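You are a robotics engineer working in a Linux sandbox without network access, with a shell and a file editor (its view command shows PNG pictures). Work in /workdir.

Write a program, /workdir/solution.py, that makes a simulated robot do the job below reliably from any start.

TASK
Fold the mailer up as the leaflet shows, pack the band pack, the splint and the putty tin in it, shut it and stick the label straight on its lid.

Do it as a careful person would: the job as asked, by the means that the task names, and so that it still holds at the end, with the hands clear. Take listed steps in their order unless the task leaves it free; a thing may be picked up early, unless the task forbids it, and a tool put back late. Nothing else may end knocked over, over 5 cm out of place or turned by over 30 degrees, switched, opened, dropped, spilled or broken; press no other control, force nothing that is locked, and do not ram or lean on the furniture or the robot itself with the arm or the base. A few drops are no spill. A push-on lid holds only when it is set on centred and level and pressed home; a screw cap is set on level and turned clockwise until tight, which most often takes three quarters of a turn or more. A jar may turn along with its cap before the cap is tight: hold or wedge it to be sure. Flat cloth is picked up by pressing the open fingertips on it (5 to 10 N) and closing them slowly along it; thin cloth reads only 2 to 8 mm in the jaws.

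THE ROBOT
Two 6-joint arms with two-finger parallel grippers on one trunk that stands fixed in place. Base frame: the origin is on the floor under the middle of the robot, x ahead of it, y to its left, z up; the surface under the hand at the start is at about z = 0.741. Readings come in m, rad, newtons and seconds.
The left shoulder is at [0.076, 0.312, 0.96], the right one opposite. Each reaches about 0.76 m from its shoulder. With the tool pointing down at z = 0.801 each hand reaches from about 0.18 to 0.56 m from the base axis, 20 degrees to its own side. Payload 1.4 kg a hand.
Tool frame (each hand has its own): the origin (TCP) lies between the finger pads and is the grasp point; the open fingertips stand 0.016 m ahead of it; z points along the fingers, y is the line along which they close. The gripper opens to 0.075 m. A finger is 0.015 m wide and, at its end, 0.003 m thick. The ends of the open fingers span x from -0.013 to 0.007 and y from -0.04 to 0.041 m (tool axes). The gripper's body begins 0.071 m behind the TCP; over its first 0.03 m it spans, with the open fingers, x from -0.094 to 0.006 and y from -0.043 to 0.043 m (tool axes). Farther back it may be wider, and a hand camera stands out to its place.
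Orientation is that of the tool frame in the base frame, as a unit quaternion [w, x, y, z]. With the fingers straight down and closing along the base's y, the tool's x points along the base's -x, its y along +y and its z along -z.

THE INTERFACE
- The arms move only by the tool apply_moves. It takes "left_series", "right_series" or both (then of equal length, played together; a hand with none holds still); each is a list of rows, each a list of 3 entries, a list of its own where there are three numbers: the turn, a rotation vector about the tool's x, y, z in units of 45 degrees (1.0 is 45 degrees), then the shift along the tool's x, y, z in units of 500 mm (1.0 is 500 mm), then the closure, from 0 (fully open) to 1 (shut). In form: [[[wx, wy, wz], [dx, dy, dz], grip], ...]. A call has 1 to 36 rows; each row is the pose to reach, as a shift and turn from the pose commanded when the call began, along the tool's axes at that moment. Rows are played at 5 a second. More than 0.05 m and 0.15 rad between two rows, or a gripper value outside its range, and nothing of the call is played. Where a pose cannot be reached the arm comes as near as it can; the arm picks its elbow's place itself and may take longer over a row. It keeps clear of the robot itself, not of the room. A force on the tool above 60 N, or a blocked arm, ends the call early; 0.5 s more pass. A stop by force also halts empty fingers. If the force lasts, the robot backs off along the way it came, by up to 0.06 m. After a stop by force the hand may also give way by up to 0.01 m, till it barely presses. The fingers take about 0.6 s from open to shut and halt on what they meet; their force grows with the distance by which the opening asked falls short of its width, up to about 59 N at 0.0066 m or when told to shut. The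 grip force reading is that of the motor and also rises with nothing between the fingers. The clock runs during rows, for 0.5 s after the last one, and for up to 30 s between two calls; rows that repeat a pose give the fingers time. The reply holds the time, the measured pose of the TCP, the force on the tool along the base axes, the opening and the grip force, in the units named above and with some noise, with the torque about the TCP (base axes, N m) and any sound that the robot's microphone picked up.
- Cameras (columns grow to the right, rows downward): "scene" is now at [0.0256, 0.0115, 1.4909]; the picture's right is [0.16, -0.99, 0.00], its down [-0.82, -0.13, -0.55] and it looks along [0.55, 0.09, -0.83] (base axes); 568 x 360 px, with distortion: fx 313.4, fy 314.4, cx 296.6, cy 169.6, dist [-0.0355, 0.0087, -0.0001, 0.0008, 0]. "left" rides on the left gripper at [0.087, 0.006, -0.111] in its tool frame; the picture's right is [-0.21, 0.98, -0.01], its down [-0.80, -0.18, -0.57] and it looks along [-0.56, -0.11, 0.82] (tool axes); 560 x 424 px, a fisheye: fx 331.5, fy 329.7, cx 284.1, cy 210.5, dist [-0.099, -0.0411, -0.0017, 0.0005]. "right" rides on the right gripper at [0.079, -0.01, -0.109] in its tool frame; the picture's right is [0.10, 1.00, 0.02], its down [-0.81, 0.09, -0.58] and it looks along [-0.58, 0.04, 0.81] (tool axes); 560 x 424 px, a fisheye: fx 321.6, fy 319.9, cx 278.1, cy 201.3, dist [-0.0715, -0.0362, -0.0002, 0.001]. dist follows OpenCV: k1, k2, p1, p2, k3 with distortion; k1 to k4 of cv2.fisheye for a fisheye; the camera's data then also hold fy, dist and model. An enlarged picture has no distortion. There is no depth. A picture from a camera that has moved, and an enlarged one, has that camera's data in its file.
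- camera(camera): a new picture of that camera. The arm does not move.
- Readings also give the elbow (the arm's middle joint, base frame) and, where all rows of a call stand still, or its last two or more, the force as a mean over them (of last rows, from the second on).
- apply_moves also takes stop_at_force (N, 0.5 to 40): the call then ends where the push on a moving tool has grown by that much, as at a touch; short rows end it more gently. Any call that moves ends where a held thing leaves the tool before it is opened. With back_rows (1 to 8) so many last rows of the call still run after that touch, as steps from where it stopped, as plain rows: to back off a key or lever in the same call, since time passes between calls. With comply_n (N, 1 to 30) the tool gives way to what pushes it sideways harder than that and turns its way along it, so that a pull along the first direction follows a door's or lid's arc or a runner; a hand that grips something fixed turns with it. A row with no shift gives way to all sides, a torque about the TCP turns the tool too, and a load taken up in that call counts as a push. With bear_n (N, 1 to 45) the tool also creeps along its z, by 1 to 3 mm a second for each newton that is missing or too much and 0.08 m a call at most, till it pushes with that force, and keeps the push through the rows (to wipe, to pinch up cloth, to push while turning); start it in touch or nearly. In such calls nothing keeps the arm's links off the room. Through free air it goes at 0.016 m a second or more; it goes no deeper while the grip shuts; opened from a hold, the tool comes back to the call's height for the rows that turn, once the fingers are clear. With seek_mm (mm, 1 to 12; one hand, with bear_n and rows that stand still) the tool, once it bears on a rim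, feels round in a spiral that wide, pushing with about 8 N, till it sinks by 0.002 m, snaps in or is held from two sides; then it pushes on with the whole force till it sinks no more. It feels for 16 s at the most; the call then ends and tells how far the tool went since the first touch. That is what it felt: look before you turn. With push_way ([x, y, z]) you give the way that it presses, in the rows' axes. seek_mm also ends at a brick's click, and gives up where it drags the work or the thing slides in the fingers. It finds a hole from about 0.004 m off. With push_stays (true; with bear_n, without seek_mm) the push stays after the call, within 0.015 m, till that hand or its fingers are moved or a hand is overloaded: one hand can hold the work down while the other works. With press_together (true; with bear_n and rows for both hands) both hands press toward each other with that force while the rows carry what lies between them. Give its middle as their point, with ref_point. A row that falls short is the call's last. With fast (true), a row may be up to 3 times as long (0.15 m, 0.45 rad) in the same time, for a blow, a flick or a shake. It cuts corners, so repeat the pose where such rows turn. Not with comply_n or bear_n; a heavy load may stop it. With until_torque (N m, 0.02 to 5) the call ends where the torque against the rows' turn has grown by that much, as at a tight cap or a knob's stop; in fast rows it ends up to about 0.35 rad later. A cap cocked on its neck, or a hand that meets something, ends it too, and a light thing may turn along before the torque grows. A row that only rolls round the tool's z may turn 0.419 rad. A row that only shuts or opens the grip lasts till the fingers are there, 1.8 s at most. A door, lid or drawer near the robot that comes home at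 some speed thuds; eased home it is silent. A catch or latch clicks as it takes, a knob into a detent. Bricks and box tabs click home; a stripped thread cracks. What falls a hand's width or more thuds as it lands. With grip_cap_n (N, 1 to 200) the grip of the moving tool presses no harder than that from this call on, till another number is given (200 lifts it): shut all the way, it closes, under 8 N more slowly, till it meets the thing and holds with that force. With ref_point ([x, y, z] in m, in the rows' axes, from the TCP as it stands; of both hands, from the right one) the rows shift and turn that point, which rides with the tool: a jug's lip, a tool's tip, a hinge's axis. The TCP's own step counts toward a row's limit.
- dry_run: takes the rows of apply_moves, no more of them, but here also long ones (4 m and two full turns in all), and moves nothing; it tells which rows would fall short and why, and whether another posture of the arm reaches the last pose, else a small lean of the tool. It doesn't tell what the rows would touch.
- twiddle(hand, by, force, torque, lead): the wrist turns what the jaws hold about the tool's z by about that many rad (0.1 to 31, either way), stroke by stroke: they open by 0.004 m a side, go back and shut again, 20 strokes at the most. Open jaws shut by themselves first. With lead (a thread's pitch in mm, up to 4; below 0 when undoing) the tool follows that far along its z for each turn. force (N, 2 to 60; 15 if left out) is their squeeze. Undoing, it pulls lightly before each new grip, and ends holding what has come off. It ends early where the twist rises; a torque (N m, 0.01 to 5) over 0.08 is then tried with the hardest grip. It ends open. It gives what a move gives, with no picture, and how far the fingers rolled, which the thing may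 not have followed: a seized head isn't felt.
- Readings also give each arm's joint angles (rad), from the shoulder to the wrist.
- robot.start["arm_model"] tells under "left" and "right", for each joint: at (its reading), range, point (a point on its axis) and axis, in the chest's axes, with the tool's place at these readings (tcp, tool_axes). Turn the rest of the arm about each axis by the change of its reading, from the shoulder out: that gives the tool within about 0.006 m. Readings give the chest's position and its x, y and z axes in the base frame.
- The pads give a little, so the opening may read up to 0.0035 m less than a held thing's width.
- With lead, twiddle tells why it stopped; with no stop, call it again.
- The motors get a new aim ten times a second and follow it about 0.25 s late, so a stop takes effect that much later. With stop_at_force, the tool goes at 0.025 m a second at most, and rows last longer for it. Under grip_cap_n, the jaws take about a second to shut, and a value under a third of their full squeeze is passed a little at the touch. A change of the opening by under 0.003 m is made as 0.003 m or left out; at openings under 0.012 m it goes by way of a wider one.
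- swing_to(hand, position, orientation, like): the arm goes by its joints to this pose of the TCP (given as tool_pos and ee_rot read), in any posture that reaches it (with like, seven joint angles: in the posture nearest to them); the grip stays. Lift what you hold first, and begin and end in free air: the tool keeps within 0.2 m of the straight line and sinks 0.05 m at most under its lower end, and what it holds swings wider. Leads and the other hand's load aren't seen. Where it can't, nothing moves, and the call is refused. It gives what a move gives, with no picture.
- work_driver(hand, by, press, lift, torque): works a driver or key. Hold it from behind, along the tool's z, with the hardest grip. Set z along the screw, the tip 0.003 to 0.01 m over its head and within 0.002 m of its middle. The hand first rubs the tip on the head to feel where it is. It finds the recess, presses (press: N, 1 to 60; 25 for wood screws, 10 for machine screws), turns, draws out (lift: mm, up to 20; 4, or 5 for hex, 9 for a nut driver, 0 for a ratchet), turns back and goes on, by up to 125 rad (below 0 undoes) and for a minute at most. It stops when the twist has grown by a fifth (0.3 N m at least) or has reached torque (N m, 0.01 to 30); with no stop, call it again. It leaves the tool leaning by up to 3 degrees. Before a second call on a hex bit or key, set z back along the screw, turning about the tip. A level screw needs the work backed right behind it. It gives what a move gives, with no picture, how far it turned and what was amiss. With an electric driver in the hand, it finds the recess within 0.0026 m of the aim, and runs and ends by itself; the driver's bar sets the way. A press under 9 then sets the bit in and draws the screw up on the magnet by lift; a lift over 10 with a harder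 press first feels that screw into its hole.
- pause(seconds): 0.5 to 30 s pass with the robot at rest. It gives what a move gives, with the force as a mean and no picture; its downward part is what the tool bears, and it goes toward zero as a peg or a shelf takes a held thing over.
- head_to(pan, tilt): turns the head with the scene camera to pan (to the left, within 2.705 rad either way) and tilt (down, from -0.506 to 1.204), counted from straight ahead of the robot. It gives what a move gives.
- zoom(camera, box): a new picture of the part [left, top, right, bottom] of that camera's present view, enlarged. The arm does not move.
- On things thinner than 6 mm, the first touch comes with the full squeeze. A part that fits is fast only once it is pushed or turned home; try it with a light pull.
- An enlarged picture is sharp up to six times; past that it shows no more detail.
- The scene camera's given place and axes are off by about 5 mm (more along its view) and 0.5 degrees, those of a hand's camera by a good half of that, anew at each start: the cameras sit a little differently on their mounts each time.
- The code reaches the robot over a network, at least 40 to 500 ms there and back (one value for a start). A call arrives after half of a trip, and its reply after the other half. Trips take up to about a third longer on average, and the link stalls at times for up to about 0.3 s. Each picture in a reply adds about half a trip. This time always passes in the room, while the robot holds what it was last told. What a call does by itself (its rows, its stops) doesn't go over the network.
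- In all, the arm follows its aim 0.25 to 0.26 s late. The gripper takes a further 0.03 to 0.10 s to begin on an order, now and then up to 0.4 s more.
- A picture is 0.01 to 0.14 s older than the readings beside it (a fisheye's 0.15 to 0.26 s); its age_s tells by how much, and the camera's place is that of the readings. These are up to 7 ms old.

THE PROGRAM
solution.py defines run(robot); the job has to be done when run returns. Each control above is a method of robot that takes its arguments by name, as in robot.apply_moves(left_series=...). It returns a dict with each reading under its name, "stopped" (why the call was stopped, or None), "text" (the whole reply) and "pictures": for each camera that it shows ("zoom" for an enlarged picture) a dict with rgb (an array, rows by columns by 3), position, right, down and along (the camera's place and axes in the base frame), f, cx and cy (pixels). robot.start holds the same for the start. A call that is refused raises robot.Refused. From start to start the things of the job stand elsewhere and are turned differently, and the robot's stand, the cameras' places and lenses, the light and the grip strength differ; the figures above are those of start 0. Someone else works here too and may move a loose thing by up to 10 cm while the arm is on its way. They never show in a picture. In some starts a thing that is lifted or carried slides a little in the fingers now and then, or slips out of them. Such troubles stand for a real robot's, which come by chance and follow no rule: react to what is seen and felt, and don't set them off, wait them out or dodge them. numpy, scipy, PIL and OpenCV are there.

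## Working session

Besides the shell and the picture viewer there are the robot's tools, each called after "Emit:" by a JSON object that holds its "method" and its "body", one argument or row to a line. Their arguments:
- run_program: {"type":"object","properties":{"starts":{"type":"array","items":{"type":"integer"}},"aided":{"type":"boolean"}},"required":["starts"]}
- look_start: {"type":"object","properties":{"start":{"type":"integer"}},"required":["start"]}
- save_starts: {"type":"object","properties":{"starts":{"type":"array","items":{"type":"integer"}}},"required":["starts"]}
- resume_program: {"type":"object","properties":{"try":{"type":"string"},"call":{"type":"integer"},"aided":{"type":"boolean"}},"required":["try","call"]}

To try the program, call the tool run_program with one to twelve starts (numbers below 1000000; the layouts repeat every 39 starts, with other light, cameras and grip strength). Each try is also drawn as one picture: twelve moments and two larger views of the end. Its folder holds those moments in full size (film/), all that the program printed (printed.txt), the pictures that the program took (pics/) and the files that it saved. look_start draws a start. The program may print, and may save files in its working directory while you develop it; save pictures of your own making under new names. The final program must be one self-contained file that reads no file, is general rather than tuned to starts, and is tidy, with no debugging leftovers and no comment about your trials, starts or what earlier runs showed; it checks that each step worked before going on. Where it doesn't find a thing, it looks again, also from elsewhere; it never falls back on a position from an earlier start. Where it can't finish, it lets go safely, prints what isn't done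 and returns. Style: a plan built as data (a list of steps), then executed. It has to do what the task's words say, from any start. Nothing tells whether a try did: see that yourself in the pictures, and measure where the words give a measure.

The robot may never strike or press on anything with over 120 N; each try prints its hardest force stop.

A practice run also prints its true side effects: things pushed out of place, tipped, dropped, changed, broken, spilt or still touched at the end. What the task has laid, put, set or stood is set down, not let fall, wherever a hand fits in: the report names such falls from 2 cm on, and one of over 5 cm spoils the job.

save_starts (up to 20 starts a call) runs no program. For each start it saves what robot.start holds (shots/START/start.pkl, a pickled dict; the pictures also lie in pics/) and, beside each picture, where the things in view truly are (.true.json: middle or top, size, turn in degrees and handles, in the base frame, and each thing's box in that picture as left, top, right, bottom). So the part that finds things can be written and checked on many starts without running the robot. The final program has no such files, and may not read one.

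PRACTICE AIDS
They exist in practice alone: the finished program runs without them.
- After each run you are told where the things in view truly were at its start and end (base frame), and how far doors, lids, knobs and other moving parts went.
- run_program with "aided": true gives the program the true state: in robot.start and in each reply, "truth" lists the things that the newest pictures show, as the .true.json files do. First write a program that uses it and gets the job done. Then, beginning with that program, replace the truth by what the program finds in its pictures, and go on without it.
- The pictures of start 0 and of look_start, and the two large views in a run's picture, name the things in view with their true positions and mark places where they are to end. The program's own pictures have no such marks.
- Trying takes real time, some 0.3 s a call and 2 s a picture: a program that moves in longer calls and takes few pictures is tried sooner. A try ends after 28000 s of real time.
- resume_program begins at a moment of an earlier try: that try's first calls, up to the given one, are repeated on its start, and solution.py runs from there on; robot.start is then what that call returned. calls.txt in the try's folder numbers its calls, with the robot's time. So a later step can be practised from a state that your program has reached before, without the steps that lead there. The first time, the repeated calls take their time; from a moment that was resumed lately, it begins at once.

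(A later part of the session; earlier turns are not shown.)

```bash
cd /workdir && sed -n '64,89p;128,157p' src/fold.py | grep -v '^$'; for s in 313 328 331; do echo == $s; X=' [LR](o|t|i|fe|be)=[-0-9(!)]+' W=120 sh s.sh 154_start$s "lift the lid" "lock the left" | tr '\n' ' ' | sed -E 's/turn in //g; s/ \(0\)//g; s/#[0-9]+\] //g'; echo; done; awk '/^STEP/{p=($0~"stand the back")} p' runs/154_start3*/log.txt | grep lag | cut -c1-170 | sed -E 's/ r tip.* o[0-9]+ / /; s/ [LR](o|t|i|fe|be)=[-0-9]+//g'
```

```text
def back_lifting(ear, angles):
    """Stops that lift one end of the mailer by its ear, bend that flat again and turn the back wall up by it."""
    s, far, now = side_of(ear), OTHER[ear.split()[0]], angles["back"]
    def stop(tilt, angle, *bends):
        then = {**angles, **side_angles(far, 0, tilt), "back": angle, "lying": f"{far} inner"}
        return astride(ear, s * 134, 90, then, bends, 90 + s * np.arange(75, 101, 5), closure=closure_for(0 if tilt else 44))
    return pinching([stop(*station) for station in (
        (0, now, 42), (10, now, 25, 35), (22, now, 0, 10), (33, now, -14), (42, now, -26), (36, 25, -5, 5), (30, 50, 0, 8),
        (30, 75, 0, 8), (30, 102, 0, 8), (25, 78, 0, 8), (16, 58, 5), (8, 48, 9))])
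def back_pressing(hand, now, over):
    """Stops that bend the standing back wall far over with shut fingers, so that it springs back upright."""
    def stop(angle, off=0):
        angles = {"back": angle, "lid": min(2, 1.9 * (155 - angle))}  # the lid comes to lie on the front wall
        x, y = np.interp(angle, (55, 100), (80, 25)), np.interp(angle, (45, 90, 135), (185, 150, 134))
        return behind("lid", SIDE[hand] * x, y, angles, near(2, (-SIDE[hand], 0, -1), 75), off, speed=0.05,
                      force=crease_push("back", angles, y - 62) * np.clip((angle - now) / 50, 0, 1),
                      without=(f"{hand} wing",) if angle < 80 else ())
    way = [stop(now, 25)] + [stop(angle) for angle in np.linspace(now, over, 6)]
    return way + eased([stop(92, 28)] + [stop(angle) for angle in np.linspace(92, over, 5)[:-1]])
def ear_turning(ear, angles, over):
    """Stops that swing an ear far into the box with shut fingers."""
    hand, wall, _ = ear.split()
    now = angles[ear]
    def stop(angle, off=0):
        then = {**angles, ear: angle}
        y = np.interp(angle, (0, 70, 130), (73, 79, 71)) * (1 if wall == "back" else -1)
        return behind(ear, SIDE[hand] * 146, y, then, near(2, (-SIDE[hand], 0.2, -1.2), 60),
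                      off, force=crease_push(ear, then, 46, 57) * np.clip((angle - now) / 50, 0, 1), speed=0.05)
    way = [stop(now, 16)] + [stop(angle) for angle in np.linspace(now, over, 7)]
    return way + eased([stop(75, 20)] + [stop(angle) for angle in np.linspace(75, over, 5)[:-1]])
def ear_pressing(ear, angles):
    """Stops that set shut fingertips across an ear's top edge and draw it down to the floor: its wall stands upright."""
    hand, wall, _ = ear.split()
    turns = TURNS[(np.abs(TURNS[:, 0, 0]) > 0.75) & (np.abs(TURNS[:, 2, 0]) < 0.2) & (TURNS[:, 2, 2] < -0.5)]
    def stop(angle, high=0.0, press=0.0):
        place = folded({**angles, wall: angle})[ear]
        point = apply(place, np.array([SIDE[hand] * 125, 120 if wall == "back" else -120, 1.5]) * MM) / MM
        return touch(point + high * EZ, EZ, both(near(2, -EZ, 70), near(0, EX, 45, True)), None, turns, angles={wall: angle}, force=-press * EZ,
                     without=(ear,), speed=0.04, grasps=np.arange(len(turns)))
    now = angles[wall]
    return [stop(now, 22), stop(now, 0, 2), stop(now, 0, 6), stop(92, 0, 8), stop(88, 3), stop(86, 25)]
== 313
@lift lid; MOVED mailer [-2 -39 108] 0 ; MOVED mailer [-1 18 -26] 1 ; MOVED mailer [1 20 -59] 0 ; MOVED mailer stand back wall up; MOVED mailer [-17 2 0] 7 ; MOVED mailer [-5 0 0] 2 ; MOVED mailer [-5 1 0] 1 ; F=77 B=89 l stand front wall up; MOVED mailer [32 8 0] -14 ; F=67 B=89 lid=-8 stand front wall up (1); MOVED mailer [26 -1 0] -11 ; F=84 B=79 left back ear; DRAG 3 to [395 40 743] -90; F=83 B=77; F=83 B=74 left front ear; F=79 B=74 right back ear; F=78 B=73 right front ear; F=79 B=72 crease left side; MOVED mailer [1 24 66] 0 ; MOVED mailer [-1 -24 -62] 0 ; MOVED mailer [0 0 -4] 0 pinch>let_g raise left side; F=79 B=72 crease right side; MOVED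 mailer [-1 -25 66] 0 ; MOVED mailer [1 25 -62] 0 ; MOVED mailer [0 0 -4] 0 pinch>let_ raise right side; F=80 B=72;  
== 328
@lift lid; MOVED mailer [0 -41 111] 0 ; MOVED mailer [1 20 -29] 0 ; MOVED mailer [0 20 -61] 0 ; MOVED mailer [ stand back wall up; F=79 B=46 Rw=-3; F=79 B=46 Rw=-3; DRAG 5 to [389 25 731] -90; F=80 B=45 Rw=-4; F=75 B=91 L stand front wall up; F=89 B=92 Lw=12 Rw=-4 left back ear; F=89 B=86 Lw=12 Rw=-4 left front ear; F=84 B=85 Lw=12 Rw=-4 right back ear; F=84 B=84 Lw=12 Rw=-4 right front ear; F=83 B=84 Lw=12 Rw=-4 crease left side; MOVED mailer [0 24 66] 0 ; MOVED mailer [0 -24 -62] 0 ; MOVED mailer [0 0 -4] 0 pinch>let_go raise left side; F=87 B=82 Lw=12 Rw=-5 crease right side; MOVED mailer [-1 -24 66] 0 ; MOVED mailer [1 24 -62] 0 ; MOVED mailer [0 0 -4] 0 pinch>let_ raise right side; F=84 B=82 Lw=13 Rw=-4;  
== 331
@lift lid; MOVED mailer [14 40 112] 0 ; MOVED mailer [-8 -20 -30] 0 ; MOVED mailer [-6 -19 -62] 0 ; MOVED mail stand back wall up; DRAG 4 to [383 25 735] -86; F=58 B=42 tuck=5; MOVED mailer [10 -3 0] -3 ; F=46 B=90 lid=15 lift front wall (1); MOVED mailer [5 1 0] -2 ; F=81 B=88 lid=15 tuck=3 stand front wall up; MOVED mailer [9 -1 0] -4 ; F=85 B=88 lid=15 left back ear; F=85 B=85 lid=16 left front ear; F=82 B=84 lid=16 right back ear; F=81 B=79 lid=17 right front ear; F=81 B=78 lid=17 crease left side; MOVED mailer [2 24 66] 0 ; MOVED mailer [-2 -24 -62] 0 ; MOVED mailer [0 0 -4] 0 pinch>let_g raise left side; F=83 B=78 lid=17 crease right side; MOVED mailer [-2 -25 66] 0 ; MOVED mailer [2 25 -63] 0 ; F=83 B=78 lid=17 raise right side; F=82 B=78 lid=17;  
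   [408s] 6/6 lag[-4 -6 -11]: l tip[-21 3 42] z[6 -2 -6] F[-1 5 7] o0  B=138
   [409s] 6/6 lag[0 -9 -15]: l tip[-25 6 47] z[6 -1 -6] F[-4 5 11] o0  B=141 lid=14 Rw=-26
   [406s] 6/6 lag[-2 -12 -16]: l tip[-23 9 48] z[6 -1 -6] F[-4 5 10] o0  B=139 lid=8
   [340s] 6/6 lag[-7 -17 -14]: l tip[-18 14 46] z[6 -1 -6] F[-1 8 10] o0  B=141 lid=7
   [453s] 6/6 lag[-5 -10 -13]: l tip[-20 7 45] z[6 -1 -6] F[-0 7 5] o0  B=138
   [399s] 6/6 lag[-3 -13 -10]: l tip[-22 9 42] z[6 -1 -6] F[1 8 6] o0  B=144 lid=6
   [466s] 6/6 lag[3 -4 -11]: l tip[-28 1 43] z[6 -2 -6] F[-3 2 7] o0  B=146 lid=11
   [458s] 6/6 lag[2 -7 -14]: l tip[-27 4 46] z[6 -2 -6] F[-5 3 12] o0  B=143 Lw=18 lid=13
   [387s] 6/6 lag[-0 -12 -14]: l tip[-25 9 46] z[6 -1 -6] F[-2 4 8] o0  B=142 lid=8
   [426s] 6/6 lag[2 -11 -15]: l tip[-27 8 46] z[5 -2 -7] F[-4 3 9] o0  F=46 B=140 lid=35
   [349s] 6/6 lag[-4 -19 -9]: l tip[-21 16 41] z[6 -1 -6] F[-2 7 8] o0  B=142
```

```bash
cd /workdir && cat p.sh tools/fsn.py; X=' [LR](o|t|i|fe|be)=[-0-9(!)]+|MOVED mailer [^;]*' W=120 sh s.sh 150_start291 "lift the front" "turn in" | tr '\n' ' '; awk '/^STEP.*lock the left side \(0/{p=1} /^STEP.*lock the left side \(1/{p=0} p' runs/154_start329/log.txt | cut -c1-200; awk '$1>=356 && $1<=376' runs/154_start329/calls.txt | tr '\n' ';'
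```

```text
cd /workdir; (echo "import sys;sys.path[:0]=['tools','.']"; echo "from fsn import *"; echo "S.log=lambda *a:0"; cat) > tmp/t.py; python3 tmp/t.py
import sys;sys.path.insert(0,'tools')
from top import *
from solution import *
from builtins import print
def fsnap(st,what,k=0):
    L=[l for l in open(f'/workdir/tmp/f{st}/log.txt') if l.startswith('STEP')];i=[j for j,l in enumerate(L) if what in l][k]
    s=pickle.load(open(f'/workdir/tmp/f{st}/snaps.pkl','rb'))[i];b=bench(st);vars(b).update(s['bench']);b.items={n:Item(**i) for n,i in b.items.items()};return b
if __name__=='__main__':
  S.log=lambda *a:'why z' in str(a[0]) and print(*a)
  for st,what,act in ((13,'stand the back',raise_back),(23,'stand the back',raise_back),(36,'stand the back',raise_back),(12,'tuck',fold_tuck)):
    b=fsnap(st,what,-1 if st==12 else 0);print(st,pstr(b.mailer))
    try: act(b,0)
    except Trouble as e: print(e)
def rsnap(run,what,k=0):
    L=[l for l in open(f'/workdir/runs/{run}/log.txt') if l.startswith('STEP')];i=[j for j,l in enumerate(L) if what in l][k]
    s=pickle.load(open(f'/workdir/runs/{run}/snaps.pkl','rb'))[i];b=bench(int(run.split('start')[1])%39);vars(b).update(s['bench']);b.items={n:Item(**i) for n,i in b.items.items()}
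    for h,a in b.arms.items(): a.errors,a.mount=s['arms'][h]
    return b
@#134] lift front wall (0); ; F=75 #149] lift lid (0); DRAG 4 to [332 100 750] -90; F=76; ; ; ; ; F=76 B=45 #181] stand back wall up (0); F=64 B=89 lid=10 #197] stand front wall up (0); F=87 B=88 lid=10;  STEP [797s #344] lock the left side (0) cpu 73
  SEEN [829s] [394 39 743] -91 err[-1 3] 0.9 c[94] 4s | F=92 B=86 Lfe=90 Lbe=85 Lo=49 Li=30 Rfe=90 Rbe=85 Ro=46(!42) Ri=28
   [852s] 10/10 lag[2 2 -0]: l tip[-102 21 18] z[-0 6 -6] F[-3 -5 6] o9 r tip[51 -9 -1] z[-2 5 -8] F[-2 0 18] o0  Li=112 Lt=68 Lo=90
   >> [862s]  right hand out of reach, approached as far as the arm can: row 3 (row 3: the arm would meet the robot's body; short by 0.003 m and 0.017 rad) 
  SEEN [879s] [394 39 743] -91 err[-1 3] 0.7 c[95] 3s | F=91 B=85 Lfe=90 Lbe=85 Lo=53 Li=105 Rfe=88 Rbe=84 Ro=43 Ri=28
356 829.2 s apply_moves;357 829.4 s zoom;358 839.1 s apply_moves;359 841.4 s apply_moves;360 844.1 s apply_moves;361 851.7 s apply_moves;362 852.8 s apply_moves;363 854.0 s apply_moves;364 856.7 s pause;365 857.9 s apply_moves;366 859.1 s pause;367 860.6 s apply_moves;368 861.9 s apply_moves;369 862.9 s swing_to;370 868.0 s apply_moves;371 869.1 s apply_moves;372 872.5 s apply_moves;373 874.2 s apply_moves;374 878.8 s apply_moves;375 879.0 s zoom;376 882.5 s zoom;
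```

```bash
cd /workdir && grep -h "out of reach" runs/1[45]*/log.txt | sed -E 's/.*>> \[[0-9]+s\] +//; s/ hand out of reach, approached as far as the arm can//' | cut -c1-150 | tail -22; sh p.sh <<'E'
b=rsnap('154_start329','lock the left',1)
for w in (0,.008):
    for a in b.arms.values(): a.wariness=w
    print(w,b.rehearse(partial(lock_side,hand='left'),b.mailer))
E
```

```text
left: row 2 (row 2: the arm would meet the other arm; short by 0.012 m and 0.017 rad) step_back>travel>follow
left: row 11 (row 11: the arm would meet the other arm; short by 0.009 m and 0.017 rad) prise_ear
left: row 13 (row 13: the arm would meet the other arm; short by 0.005 m and 0.0 rad) bend_over
left: row 15 (row 15: joint 4 at its end (1 is at the shoulder); short by 0.022 m and 0.052 rad) pinch>clamp>travel>follow
left: row 1 (row 1: the arm can't take that pose from this posture; short by 0.0 m and 0.052 rad) pack>carry>grip
left: row 18 (row 18: the arm would meet the other arm; short by 0.003 m and 0.0 rad) prise_ear
left: row 7 (row 7: the arm would meet the other arm; short by 0.003 m and 0.0 rad) work_flaps
right: row 10 (row 10: the arm would meet the robot's body; short by 0.01 m and 0.035 rad) raise_back>hold>bear_down
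left: row 16 (row 16: the arm would meet the other arm; short by 0.003 m and 0.0 rad) 
left: row 2 (row 2: the arm would meet the robot's body; short by 0.005 m and 0.0 rad) 
right: row 3 (row 3: the arm would meet the robot's body; short by 0.003 m and 0.017 rad) 
0 True
0.008 False
```

```bash
cd /workdir && for s in 316 323; do echo == $s; awk '/^STEP.*fold the tuck flap \(0/{p=1} p' runs/154_start$s/log.txt | grep -vE "ITEM|MOVED (band|spl|put)|not at|lag" | sed -E 's/\[[0-9]+s\] //; s/ cpu [0-9]+//; s/  +/ /g; s/err\[[-0-9 ]+\] [-0-9.]+ //' | cut -c1-130 | head -38; done
```

```text
== 316
STEP [1160s #560] fold the tuck flap (0)
 SEEN [404 -4 751] -90 c[95] 1s | lid=3 tuck=72 Lw=49 Rw=50
STEP [1202s #576] fold the left wing (0)
 SEEN [403 -4 751] -91 c[95] 1s | tuck=72 Lw=90 Rw=50
STEP [1244s #592] fold the right wing (0)
 SEEN [404 -3 751] -91 c[94] 1s | tuck=38 Lw=90 Rw=93
STEP [1288s #609] fold the tuck flap (1)
 SEEN [404 -3 751] -91 c[94] 0s | tuck=81 Lw=90 Rw=91
STEP [1331s #625] shut the lid (0)
 LID 9: tip[-20 32 163] box[-8 3 -17] lid 8 tuck 120
 MOVED mailer [5 1 0] 0 
 LID 72: tip[-18 -27 84] box[-9 8 -17] lid 70 tuck 139
 MOVED mailer [-5 -1 0] 0 
 LID 90: tip[-18 -56 57] box[-8 3 -17] lid 91 tuck 89
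 LID 60: tip[-21 -48 178] box[-9 3 -17] lid 91 tuck 89
 SEEN [403 -3 751] -91 c[93] 1s | lid=90
STEP [1366s #634] stick the label on (0)
 LABEL [600 -117 826] -70 dz18.4
 hanging [418 -9 862] -89.0 43
 SEEN [404 -4 751] -90 c[93] 0s | lid=90
 LABELLED False False
 STUCK [443 -104 169] yaw -90.0 tilt 90 lid 90.4
STEP [1450s #667] stick the label on (1)
 SEEN [404 -4 751] -90 c[93] 0s | lid=90
 LABELLED False False
 STUCK [443 -104 169] yaw -90.0 tilt 90 lid 90.4
PRINT Could not stick the label on: the label is not to be seen @stick_label>find_label>search.
STEP [1458s #681] stick the label on (2)
 SEEN [404 -4 751] -90 c[94] 0s | lid=90
 LABELLED False False
 STUCK [443 -104 169] yaw -90.0 tilt 90 lid 90.4
PRINT Could not stick the label on: the label is not to be seen @stick_label>find_label>search.
STEP [1467s #698] stick the label on (3)
 SEEN [404 -4 751] -90 c[94] 0s | lid=90
 LABELLED False False
 STUCK [443 -104 169] yaw -90.0 tilt 90 lid 90.4
PRINT Could not stick the label on: the label is not to be seen @stick_label>find_label>search.
END [1477s #715] real 2227
== 323
STEP [1143s #539] fold the tuck flap (0)
 SEEN [409 40 748] -90 c[96] 1s | lid=3 tuck=74 Lw=48 Rw=50
STEP [1186s #555] fold the left wing (0)
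 SEEN [409 36 748] -91 c[96] 1s | tuck=74 Lw=92 Rw=50
STEP [1230s #573] fold the right wing (0)
 SEEN [410 37 748] -91 c[95] 1s | tuck=74 Lw=89 Rw=88
STEP [1272s #589] shut the lid (0)
 LID 12: tip[-19 29 163] box[-6 5 -3] lid 9 tuck 118
 MOVED mailer [4 0 0] 1 
 LID 72: tip[-20 -27 86] box[-6 9 -3] lid 70 tuck 139
 MOVED mailer [-7 -1 0] 1 
 LID 90: tip[-20 -58 58] box[-6 2 -3] lid 91 tuck 89
 LID 60: tip[-21 -47 178] box[-7 1 -3] lid 78 tuck 99
 SEEN [408 37 748] -91 c[94] 1s | lid=82
STEP [1310s #602] press the lid home (0)
 SEEN [406 39 748] -91 c[94] 0s | lid=83
STEP [1330s #608] press the lid home (1)
 SEEN [404 42 748] -91 c[95] 0s | lid=83
STEP [1354s #614] press the lid home (2)
 SEEN [402 42 748] -91 c[94] 0s | lid=83
STEP [1388s #620] stick the label on (0)
 LABEL [600 -363 823] -67 dz4.4
 hanging [425 27 870] -97.0 45
 SEEN [402 42 748] -91 c[66 65 64 64 66 66] 2s | lid=83
PRINT Could not stick the label on: the mailer is not to be seen @is_labelled>find_mailer>search.
STEP [1484s #668] stick the label on (1)
 SEEN [402 42 748] -91 c[65 65 64 64 66 66] 2s | lid=83
PRINT Could not stick the label on: the mailer is not to be seen @is_labelled>find_mailer>search.
STEP [1496s #689] stick the label on (2)
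 SEEN [402 42 748] -91 c[66 65 64 64 66 66] 2s | lid=83
PRINT Could not stick the label on: the mailer is not to be seen @is_labelled>find_mailer>search.
STEP [1508s #710] stick the label on (3)
 SEEN [402 42 748] -91 c[65 65 64 65 66 66] 2s | lid=83
PRINT Could not stick the label on: the mailer is not to be seen @is_labelled>find_mailer>search.
END [1519s #731] real 2266
PRINT Not done: stick the label on; see that the lid has stayed shut
```

```bash
cd /workdir && ls && wc -l src/* && cat b.sh r.sh s.sh g.sh
```

```text
__pycache__
b.sh
bads.pkl
clean.py
exp
f.sh
fs.sh
g.sh
l.sh
log.txt
ls.sh
old
p.sh
pics
r.sh
runs
s.sh
shots
solution.py
src
start0
tmp
tools
v.sh
z.sh
    77 src/blank.py
   263 src/core.py
   364 src/fold.py
    91 src/label.py
   222 src/look.py
   430 src/motion.py
   182 src/pack.py
   102 src/plan.py
   136 src/shut.py
   256 src/sight.py
   158 src/slide.py
   167 src/survey.py
   300 src/work.py
  2748 total
cd /workdir; cat src/core.py src/blank.py src/sight.py src/survey.py src/motion.py src/look.py src/work.py src/fold.py src/pack.py src/slide.py src/shut.py src/label.py src/plan.py > clean.py
if [ "$1" = clean ]; then cp clean.py solution.py; else cat clean.py exp/dev.py ${1:+exp/$1.py} > solution.py; fi; python3 -m py_compile solution.py
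# sh r.sh RUN CALL EXP : builds a resuming solution.py
cd /workdir; sh b.sh $3; python3 tools/res.py $1 $2 >> solution.py; python3 -m py_compile solution.py
# sh s.sh RUN FROMPATTERN [TOPATTERN]: one line a step
awk -v a="$2" -v b="${3:-@@@}" '/^STEP/{if($0~a)p=1; if($0~b)p=0} p' runs/$1/log.txt | grep -E "${G:-STEP|SEEN|>>|PRINT|DRAG|CRASH|STUCK|MOVED}" | sed -E 's/\[[0-9]+s\] //; s/ cpu [0-9]+//; s/SEEN.*\|//; s/^STEP \[[0-9]+s /@/; s/\(the readings.*one//; s/; the commanded pose is now the measured one//; s/stopped in row//; s/the force on the tool passed its limit at/FORCE/; s/out of reach, approached as far as the arm can//; s/the held thing left the tool/slip/; s/, got to.*//; s/Not done:.*/NOT DONE/; s/ the / /g' | sed -E "s/${X:-@@@}//g" | tr -s ' ' | tr '\n' ';' | sed 's/;@#/\n#/g' | cut -c1-${W:-260}; echo
# sh g.sh RUN FROM [N]: condensed log from a step on
awk -v a="$2" '/^STEP/&&$0~a{p=1} p' runs/$1/log.txt | grep -vE "not at|why|ITEM|MOVED (band|splint|putty)" | sed -E 's/\[[0-9]+s\] //; s/ cpu [0-9]+//; s/ z\[[-0-9 ]+\]//g; s/ c\[[0-9 ]+\] [0-9]+s//; s/ err\[[-0-9 ]+\] [-0-9.]+//; s/; the commanded pose is now the measured one//' | sed -E "s/${X:- [LR](o|t|i|fe|be)=[-0-9(!)]+}//g; s/  +/ /g" | cut -c1-${W:-130} | head -${3:-30}
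```

```bash
cd /workdir && cat src/work.py src/plan.py
```

```text
# ---------------------------------------------------------------- working on the mailer

ROUGH_TABLE_HEIGHT = 0.741
BRACE = np.array([0.52, 0.52, 0])
PARKED = {hand: pose(axes(-EZ, -EX), (0.27, -0.45 * SIDE[hand], 1.0)) for hand in HANDS}


@dataclass
class Stroke:
    """Stops with the tool poses chosen for them."""

    hand: str
    stops: list
    poses: np.ndarray
    cost: float = 0.0

    def __getitem__(self, part):
        return Stroke(self.hand, self.stops[part], self.poses[part])


class Bench:
    """The robot together with what is known of the things on the table."""

    def __init__(self, rig):
        self.rig, self.arms, self.eyes = rig, rig.arms, Eyes(rig)
        self.mailer = level(0.4, 0, ROUGH_TABLE_HEIGHT, 0)
        self.seen = {name: 0.0 for name in PANELS}  # the creases as they were last measured
        self.angles = dict(self.seen)  # and as they should be by now
        self.edge = self.table_hue = self.label = None
        self.things, self.items = {}, {}  # points to keep clear of; the things to pack
        self.holds, self.clamps = {}, set()
        self.achieved = set()  # what was heard or checked and is not looked at again
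        self.passed, self.attempts = set(), Counter()  # of the plan's steps
        self.random = np.random.default_rng(0)
        self.whim = np.zeros((3, 3))  # a liking for other postures, after a failure

    def inland(self, points):
        """How far points are behind the table's near edge."""
        return points[..., 0] - self.edge[0] - self.edge[1] * points[..., 1]

    def put(self, name, item):
        self.items[name], self.things[name] = item, box_points(item.place, item.size)

    def shift(self, mailer):
        """Takes note of a new pose of the mailer, and of what is packed in it."""
        for name in self.achieved & set(ITEMS):
            self.put(name, replace(self.items[name], place=mailer @ inverse(self.mailer) @ self.items[name].place))
        self.mailer = mailer

    def rehearse(self, action, mailer, items=()):
        """Whether an action gets as far as its first move, with the mailer at a pose and only these loose things about."""
        def plan(hand, *choices):
            stroke = Bench.plan(trial, hand, *choices)
            trial.room(hand).route(PARKED[hand], stroke.poses[0], stroke.stops[0].closure, self.random)
            return stroke

        def halt(*_):
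            raise StopIteration

        trial = copy.copy(self)
        trial.mailer, trial.plan, trial.travel = mailer, plan, halt
        trial.things = {name: cloud for name, cloud in self.things.items() if name in items or name not in ITEMS}
        try:
            action(trial, 0)
        except Trouble:
            return False
        except StopIteration:
            pass
        return True

    def locked_creases(self):
        """The creases that are not measured: of what still lies flat, is locked or is hidden under the lid."""
        def flat(name):
            return not name or not self.angles[name] and not self.seen[name] and flat(PANELS[name][0])

        known = {name: self.angles[name] for name in PANELS if flat(name) or name in LID_PANELS[1:] and self.angles["lid"] > LOWERED}
        for hand in HANDS:
            if f"{hand} side" in self.achieved:
                known.update(zip(side_panels(hand), (89.6, 80, 99, 89.5, 89.5)))
        if {"left side", "right side"} <= self.achieved:
            known.update(front=89, back=90)
        return known

    def room(self, hand, angles=None, without=(), other=None):
        """The room for a hand, with the other arm where it is, or at the given poses and closure."""
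        points = [apply(self.mailer, raised_points({**self.angles, **(angles or {})}, without))]
        points += [cloud for name, cloud in self.things.items() if name not in without]
        arm = self.arms[OTHER[hand]]
        return Room(self.arms[hand], self.mailer[2, 3], np.vstack(points),
                    whole_arm(arm.hand, *(other or ([arm.at, arm.aim], arm.closure))))

    def plan(self, hand, *choices):
        """The best of several lists of stops, as a stroke. The other arm is taken to be out of the way."""
        found, trouble, other = [], None, (PARKED[OTHER[hand]], 1.0)
        for stops in choices:
            stops = [replace(stop, costs=stop.costs + np.sum(stop.poses[:, :3, :3] * self.whim, (1, 2))) for stop in stops]
            try:
                found.append((*plan_stroke(self.mailer, stops, (self.room(hand, stop.angles, stop.without, other)
                                                                for stop in stops)), stops))
            except Trouble as error:
                trouble = error
        if not found:
            raise trouble
        poses, cost, stops = min(found, key=lambda entry: entry[1])
        return Stroke(hand, stops, poses, cost)

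    def plan_either(self, stops_for):
        """The stroke of the hand that makes it more easily."""
        found = []
        for hand in HANDS:
            with contextlib.suppress(Trouble):
                found.append(self.plan(hand, stops_for(hand)))
        if not found:
            raise Trouble("neither hand has reach and room for the stroke")
        return min(found, key=lambda stroke: stroke.cost)

    def travel(self, hand, goal, closure=1.0):
        """Takes a hand through free air to a pose."""
        self.let_go(hand)
        arm = self.arms[hand]
        joints = self.room(hand).route(arm.aim, goal, min(closure, arm.closure), self.random)
        if not self.rig.follow(hand, joints, closure):
            raise Trouble(f"the {hand} hand was stopped on its way")

    def begin(self, stroke):
        """Travels to a stroke's first stop and gives the rest of it."""
        self.travel(stroke.hand, stroke.poses[0], stroke.stops[0].closure)
        return stroke[1:]

    def pushed(self, stroke, extra=0.0):
        return [pushing(stroke.hand, T, self.mailer[:3, :3] @ stop.force + extra, stop.at)
                for stop, T in zip(stroke.stops, stroke.poses)]

    def play(self, *strokes, extra=0.0):
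        """Plays a stroke, or two together; a hand that holds the mailer braces against the push."""
        paths = {stroke.hand: [(T, stop.closure) for stop, T in zip(stroke.stops, self.pushed(stroke, extra))]
                 for stroke in strokes}
        stops = strokes[0].stops
        for hand, (T, force) in self.holds.items():
            paths[hand] = [pushing(hand, T, force - self.mailer[:3, :3] @ (BRACE * stop.force)) for stop in stops]
        if not self.rig.move(paths, [stop.speed for stop in stops]):
            raise Trouble("a hand was stopped in its stroke")

    def short_of(self, stroke):
        return apply(stroke.poses[-1], TIP) - apply(self.arms[stroke.hand].at, TIP)

    def settle(self, stroke, most=4.0, repeats=3):
        """At a stroke's last stop, pushes on harder or softer (by so many newtons at most) till the tips are there."""
        way, extra = unit(np.diff(apply(stroke.poses[-2:], TIP), axis=0)[0]), 0.0
        for _ in range(repeats):
            lag = self.short_of(stroke) @ way
            if abs(lag) > MM:
                extra = np.clip(extra + 220 * lag, -most / 2, most)
                self.play(stroke[-1:], extra=extra * way)
        return extra * way

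    def home_in(self, hand, goal, within=0.8 * MM):
        """In free air, makes up for what the tool falls short of a pose."""
        arm = self.arms[hand]
        for _ in range(3):
            lag = apply(goal, TIP) - apply(arm.at, TIP)
            if not within < np.linalg.norm(lag) < 0.012:
                break
            self.rig.move({hand: [pose(None, 0.7 * lag) @ arm.aim]})

    def tip(self, hand):
        """Where the fingertips are in the mailer's frame, in mm."""
        return apply(inverse(self.mailer) @ self.arms[hand].at, TIP) / MM

    def holding_pose(self, hand, stop, strokes, press):
        """The best of a stop's poses for a hand that has to leave room for these strokes."""
        stops = [stop for stroke in strokes for stop in stroke.stops]
        poses = np.vstack([[*stroke.poses, *self.pushed(stroke)] for stroke in strokes])
        room = self.room(hand, without=stop.without, other=(poses, min(stop.closure for stop in stops)))
        swept = [raised_points({**self.angles, **passed.angles}, stop.without) for passed in stops]
        room.points = np.vstack([room.points, apply(self.mailer, np.vstack(swept))])
        room.points = room.points[np.unique((room.points / 0.01).round(), axis=0, return_index=True)[1]]
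        brace = -BRACE * max((stop.force for stop in stops), key=lambda force: math.hypot(*force[:2]))
        return plan_stroke(self.mailer, [replace(stop, force=brace - press * EZ)], [room])[0][0]

    def bear_down(self, hand, T, press):
        force = -press * EZ * 0.165 / max(0.165, gap(T, pushing(hand, T, -press * EZ))[0])
        for force in np.outer((1, 0.8, 0.6), force):
            self.holds[hand] = T, force
            if self.rig.move({hand: [pushing(hand, T, force * share) for share in (0, 0.2, 0.45, 0.7, 1)]},
                             [0.07, 0.1, 0.16, 0.16, 0.16]):
                return
        raise Trouble(f"the {hand} hand cannot hold the mailer down")

    def pinning(self, spots, *strokes, press=16, height=3):
        """A pose for the hand that these strokes leave free, with its shut tips on the mailer at one of the spots."""
        hand = OTHER[strokes[0].hand]
        spots = [spot for spot in spots if self.inland(apply(self.mailer, np.array([*spot, 0]) * MM)) > 0.022]
        if not spots:
            raise Trouble("the mailer has no table under it where it is to be held down")
        like = near(2, self.mailer[:3, :3].T @ (0.15, 0.25 * SIDE[hand], -1), 45)
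        return self.holding_pose(hand, either([touch((*spot, height), EZ, like) for spot in spots]), strokes, press)

    def hold(self, spots, *strokes, press=16, height=3):
        """Pins the mailer down for these strokes."""
        hand, T = OTHER[strokes[0].hand], self.pinning(spots, *strokes, press=press, height=height)
        self.travel(hand, pose(None, 0.02 * EZ) @ T)
        self.bear_down(hand, T, press)

    @contextlib.contextmanager
    def pinch(self, stroke):
        """Takes a panel between the fingers at a stroke's first stop, for as long as the rest of it is played."""
        self.clamp(stroke.hand, stroke.poses[0], 0, stroke.stops[0].closure)
        del self.holds[stroke.hand]
        yield stroke[1:]
        self.holds[stroke.hand] = stroke.poses[-1], np.zeros(3)
        self.let_go(stroke.hand)

    def clamp(self, hand, T, press, closure=closure_for(44)):
        """Holds the mailer by a panel."""
        self.travel(hand, T @ DRAWN_BACK, closure)
        self.rig.move({hand: [T]})
        self.home_in(hand, T, 2 * MM)
        self.rig.grip(hand, 1)
        self.clamps.add(hand)
        self.bear_down(hand, T, press)

    def let_go(self, hand):
        if hand in self.holds:
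            T, force = self.arms[hand].at, self.holds.pop(hand)[1]
            lift = pose(None, 0.022 * EZ)
            away = [lift @ T]
            if hand in self.clamps:
                self.clamps.remove(hand)
                away = [(goal, closure_for(44)) for goal in (T, T, T, T @ DRAWN_BACK, lift @ T @ DRAWN_BACK)]
            self.rig.move({hand: [pushing(hand, T, force * share) for share in (0.7, 0.45, 0.2, 0)] + away}, 0.16)

    def step_back(self):
        """Takes both hands out of the head camera's way."""
        for hand in sorted(HANDS, key=lambda hand: hand in self.holds):
            if gap(self.arms[hand].aim, PARKED[hand])[0] > 0.01:
                self.travel(hand, PARKED[hand])

    @contextlib.contextmanager
    def trying(self, what):
        """Parks the hands after a piece of work, however it went."""
        try:
            yield
            self.step_back()
        except Trouble as trouble:
            print(f"Could not {what}: {trouble}.")
            self.recover()

    def recover(self):
        """After trouble: takes the force off both hands, opens them a little, draws them back and parks them."""
        self.holds, self.clamps = {}, set()
        for _ in range(3):
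            with contextlib.suppress(Trouble):
                for hand, arm in self.arms.items():
                    if gap(arm.at, PARKED[hand])[0] > 0.03:
                        self.rig.come_to_rest(hand)
                        arm.load, loose = 0.0, closure_for(min(75, arm.opening / MM + 14 * (arm.opening > 1.5 * MM)))
                        self.rig.release(hand, loose)
                        ways = arm.at @ pose(None, self.random.normal(0, 0.015, (40, 3))) @ DRAWN_BACK
                        ways = pose(None, 0.015 * EZ) @ ways
                        self.rig.move({hand: [ways[np.argmax(self.room(hand).clearance(ways, loose))]]})
                return self.step_back()


def on_panel(name, x, y, angles, off=0, **more):
    """A stop with the fingertips on a panel's outside, at a place of the flat blank (mm), or so far off it."""
    place = folded(angles)[name]
    return touch(apply(place, np.array([x, y, -off]) * MM) / MM, -place[:3, 2], angles=angles, **more)


FINGER_EDGES = np.array([(x, side * (2.5 + 0.37 * back), 16 - back) for back in range(0, 50, 4)
                         for x in (7, -9 - 1.27 * back) for side in (-1, 1)]) * MM


def behind(name, x, y, angles, like, off=0, **more):
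    """A stop with shut fingers laid on a panel's outside, their tips over a place of the flat blank (mm)."""
    place, outline = folded(angles)[name], PANELS[name][3]
    costs = like(TURNS)
    turns = place[:3, :3].T @ TURNS[np.isfinite(costs)]
    flat = pose(turns, np.array([x, y, 0]) * MM - turns @ TIP)
    points = apply(flat, FINGER_EDGES)
    over = np.all((points[..., :2] > outline.min(0)[:2]) & (points[..., :2] < outline.max(0)[:2]), -1)
    depth = np.where(over, points[..., 2], 0).max(1)
    flat[:, 2, 3] -= depth + off * MM
    return Stop(place @ flat, costs[np.isfinite(costs)] + ((points[..., 2].max(1) + depth) / 0.03) ** 2, angles, **more)


def astride(name, x, y, angles, bends, ways, **more):
    """A stop with a finger on each face of a panel and the tips at a place of the flat blank (mm).

    bends: what the panel's own crease may be, the best first; ways: where the tool may point, in degrees from the blank's x.
    """
    ways = np.asarray(ways, float) * DEG
    turns = np.array([axes(z, s * np.cross(EZ, z)) for s in (1, -1) for z in rot(np.outer(ways, EZ)) @ EX])
    flat = pose(turns, np.array([x, y, 1.5]) * MM - turns @ TIP)
    poses = np.vstack([folded({**angles, name: bend})[name] @ flat for bend in bends])
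    costs = np.repeat(((np.array(bends) - bends[0]) / 25) ** 2, len(flat))
    return Stop(poses, costs, angles, grasps=np.tile(np.arange(len(flat)), len(bends)), **{"without": (name,), **more})


# ---------------------------------------------------------------- the plan

@dataclass
class Step:
    what: str
    action: Callable  # takes the bench and the number of earlier attempts
    measure: Callable  # takes the bench and tells how far the step has got
    goal: float = 0.5
    kept: float = 0.5  # what will do once it is done, or has been tried three times
    stand: Stand = None
    tries: int = 5
    rehearsal: Callable = None  # what has to be possible at the stand, if not the action itself


def crease(name):
    return lambda bench: bench.angles[name]


def edge_height(bench, hand):
    """About how far (mm) the edge of a side wall stands off the table."""
    return (130 * bench.angles[f"{hand} outer"] + 40 * rolled(bench.angles, hand)) * DEG


def ear_height(bench):
    """An ear is wanted as a handle till the back wall is up."""
    return 90 if bench.angles["back"] > 33 else max(map(bench.angles.get, BACK_EARS))


def achieved(what):
    return lambda bench: what in bench.achieved


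AS_IT_LIES = Stand()
OPEN = Stand(0.395)
CLEAR_BEHIND = replace(OPEN, hidden=((-70, 240, 120), (70, 240, 120)))
BY_THE_SIDE = {hand: Stand(0.41, ((SIDE[hand] * 250, 0, 50),)) for hand in HANDS}
TRAY = Stand(0.41)

PLAN = [
    Step("find the things", survey, achieved("survey")),
    *[Step(f"gauge the {hand} hand", partial(calibrate, hand=hand), achieved(f"{hand} hand")) for hand in HANDS],
    Step("prise up an ear", prise_ear, ear_height, 10, 8, AS_IT_LIES),
    Step("raise the ear as a handle", raise_ear, ear_height, 30, 24, AS_IT_LIES),
    Step("crease the front wall", partial(crease_wall, wall="front", spots=((50, -86), (75, -86), (25, -86))), crease("front"), 7, 6, OPEN),
    Step("lift the front wall", partial(raise_front, over=137), crease("front"), 58, 46, OPEN),
    Step("lift the lid", lift_back, crease("back"), 36, 33, CLEAR_BEHIND),
    Step("stand the back wall up", raise_back, crease("back"), 82, 68, OPEN),
    Step("stand the front wall up", partial(raise_front, over=161), crease("front"), 83, 72, OPEN),
    *[Step(f"turn in the {ear}", partial(fold_ear, ear=ear), crease(ear), 65, 45, OPEN)
      for ear in ("left back ear", "left front ear", "right back ear", "right front ear")],
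    *[step for hand in HANDS for step in (
        Step(f"crease the {hand} side", partial(crease_wall, wall=f"{hand} outer", spots=((152, -30), (156, -48), (156, -10))),
             partial(edge_height, hand=hand), 12, 8, TRAY),
        Step(f"raise the {hand} side", partial(raise_side, hand=hand), crease(f"{hand} outer"), 36, 25, BY_THE_SIDE[hand]))],
    *[Step(f"lock the {hand} side", partial(lock_side, hand=hand), achieved(f"{hand} side"), stand=TRAY, tries=7) for hand in HANDS],
    *[Step(f"pack the {name}", partial(pack, name=name), achieved(name), stand=TRAY, tries=9,
           rehearsal=partial(have_in_view, name=name)) for name in ITEMS],
    Step("bend the lid's wings", bend_wings, lambda bench: min(bench.angles[f"{hand} wing"] for hand in HANDS), 35, 25, TRAY),
    Step("bend the tuck flap", bend_tuck, crease("tuck"), 37, 30, TRAY),
    Step("fold the tuck flap", fold_tuck, crease("tuck"), 58, 50, TRAY),
    *[Step(f"fold the {hand} wing", partial(fold_wing, hand=hand), crease(f"{hand} wing"), 85, 78, TRAY) for hand in HANDS],
    Step("shut the lid", shut_lid, crease("lid"), 61, 61, TRAY),
    Step("press the lid home", press_lid, crease("lid"), 86, 61, AS_IT_LIES),
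    Step("stick the label on", stick_label, achieved("label"), tries=4),
    Step("see that the lid has stayed shut", press_lid, crease("lid"), 86, 86, AS_IT_LIES),
]


def perform(bench, step, attempt):
    """One attempt at a step, and a look at what came of it."""
    bench.whim = bench.random.normal(0, 0.3 * min(attempt // 2, 2), (3, 3))
    for arm in bench.arms.values():
        arm.wariness *= bool(attempt)
    with bench.trying(step.what):
        if step.stand:
            bring_to(bench, attempt, step.stand, step.rehearsal or step.action)
        step.action(bench, attempt)
    if step.stand:
        with contextlib.suppress(Trouble):
            find_mailer(bench)


def execute(bench, plan):
    """Always works on the first step that is not done; gives the steps that are left."""
    while True:
        left = [step for step in plan if step.measure(bench) < (step.kept if step.what in bench.passed else step.goal)]
        bench.passed |= {step.what for step in plan[:plan.index(left[0]) if left else None]}
        if not left or bench.attempts[left[0].what] >= left[0].tries:
            return left
        step = left[0]
        (bench.passed.add if bench.attempts[step.what] == 2 else bench.passed.discard)(step.what)
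        perform(bench, step, bench.attempts[step.what])
        bench.attempts[step.what] += 1


def run(robot):
    bench = Bench(Rig(robot))
    left = execute(bench, PLAN)
    bench.recover()
    print("Not done: " + "; ".join(step.what for step in left) if left else "Done.")
```

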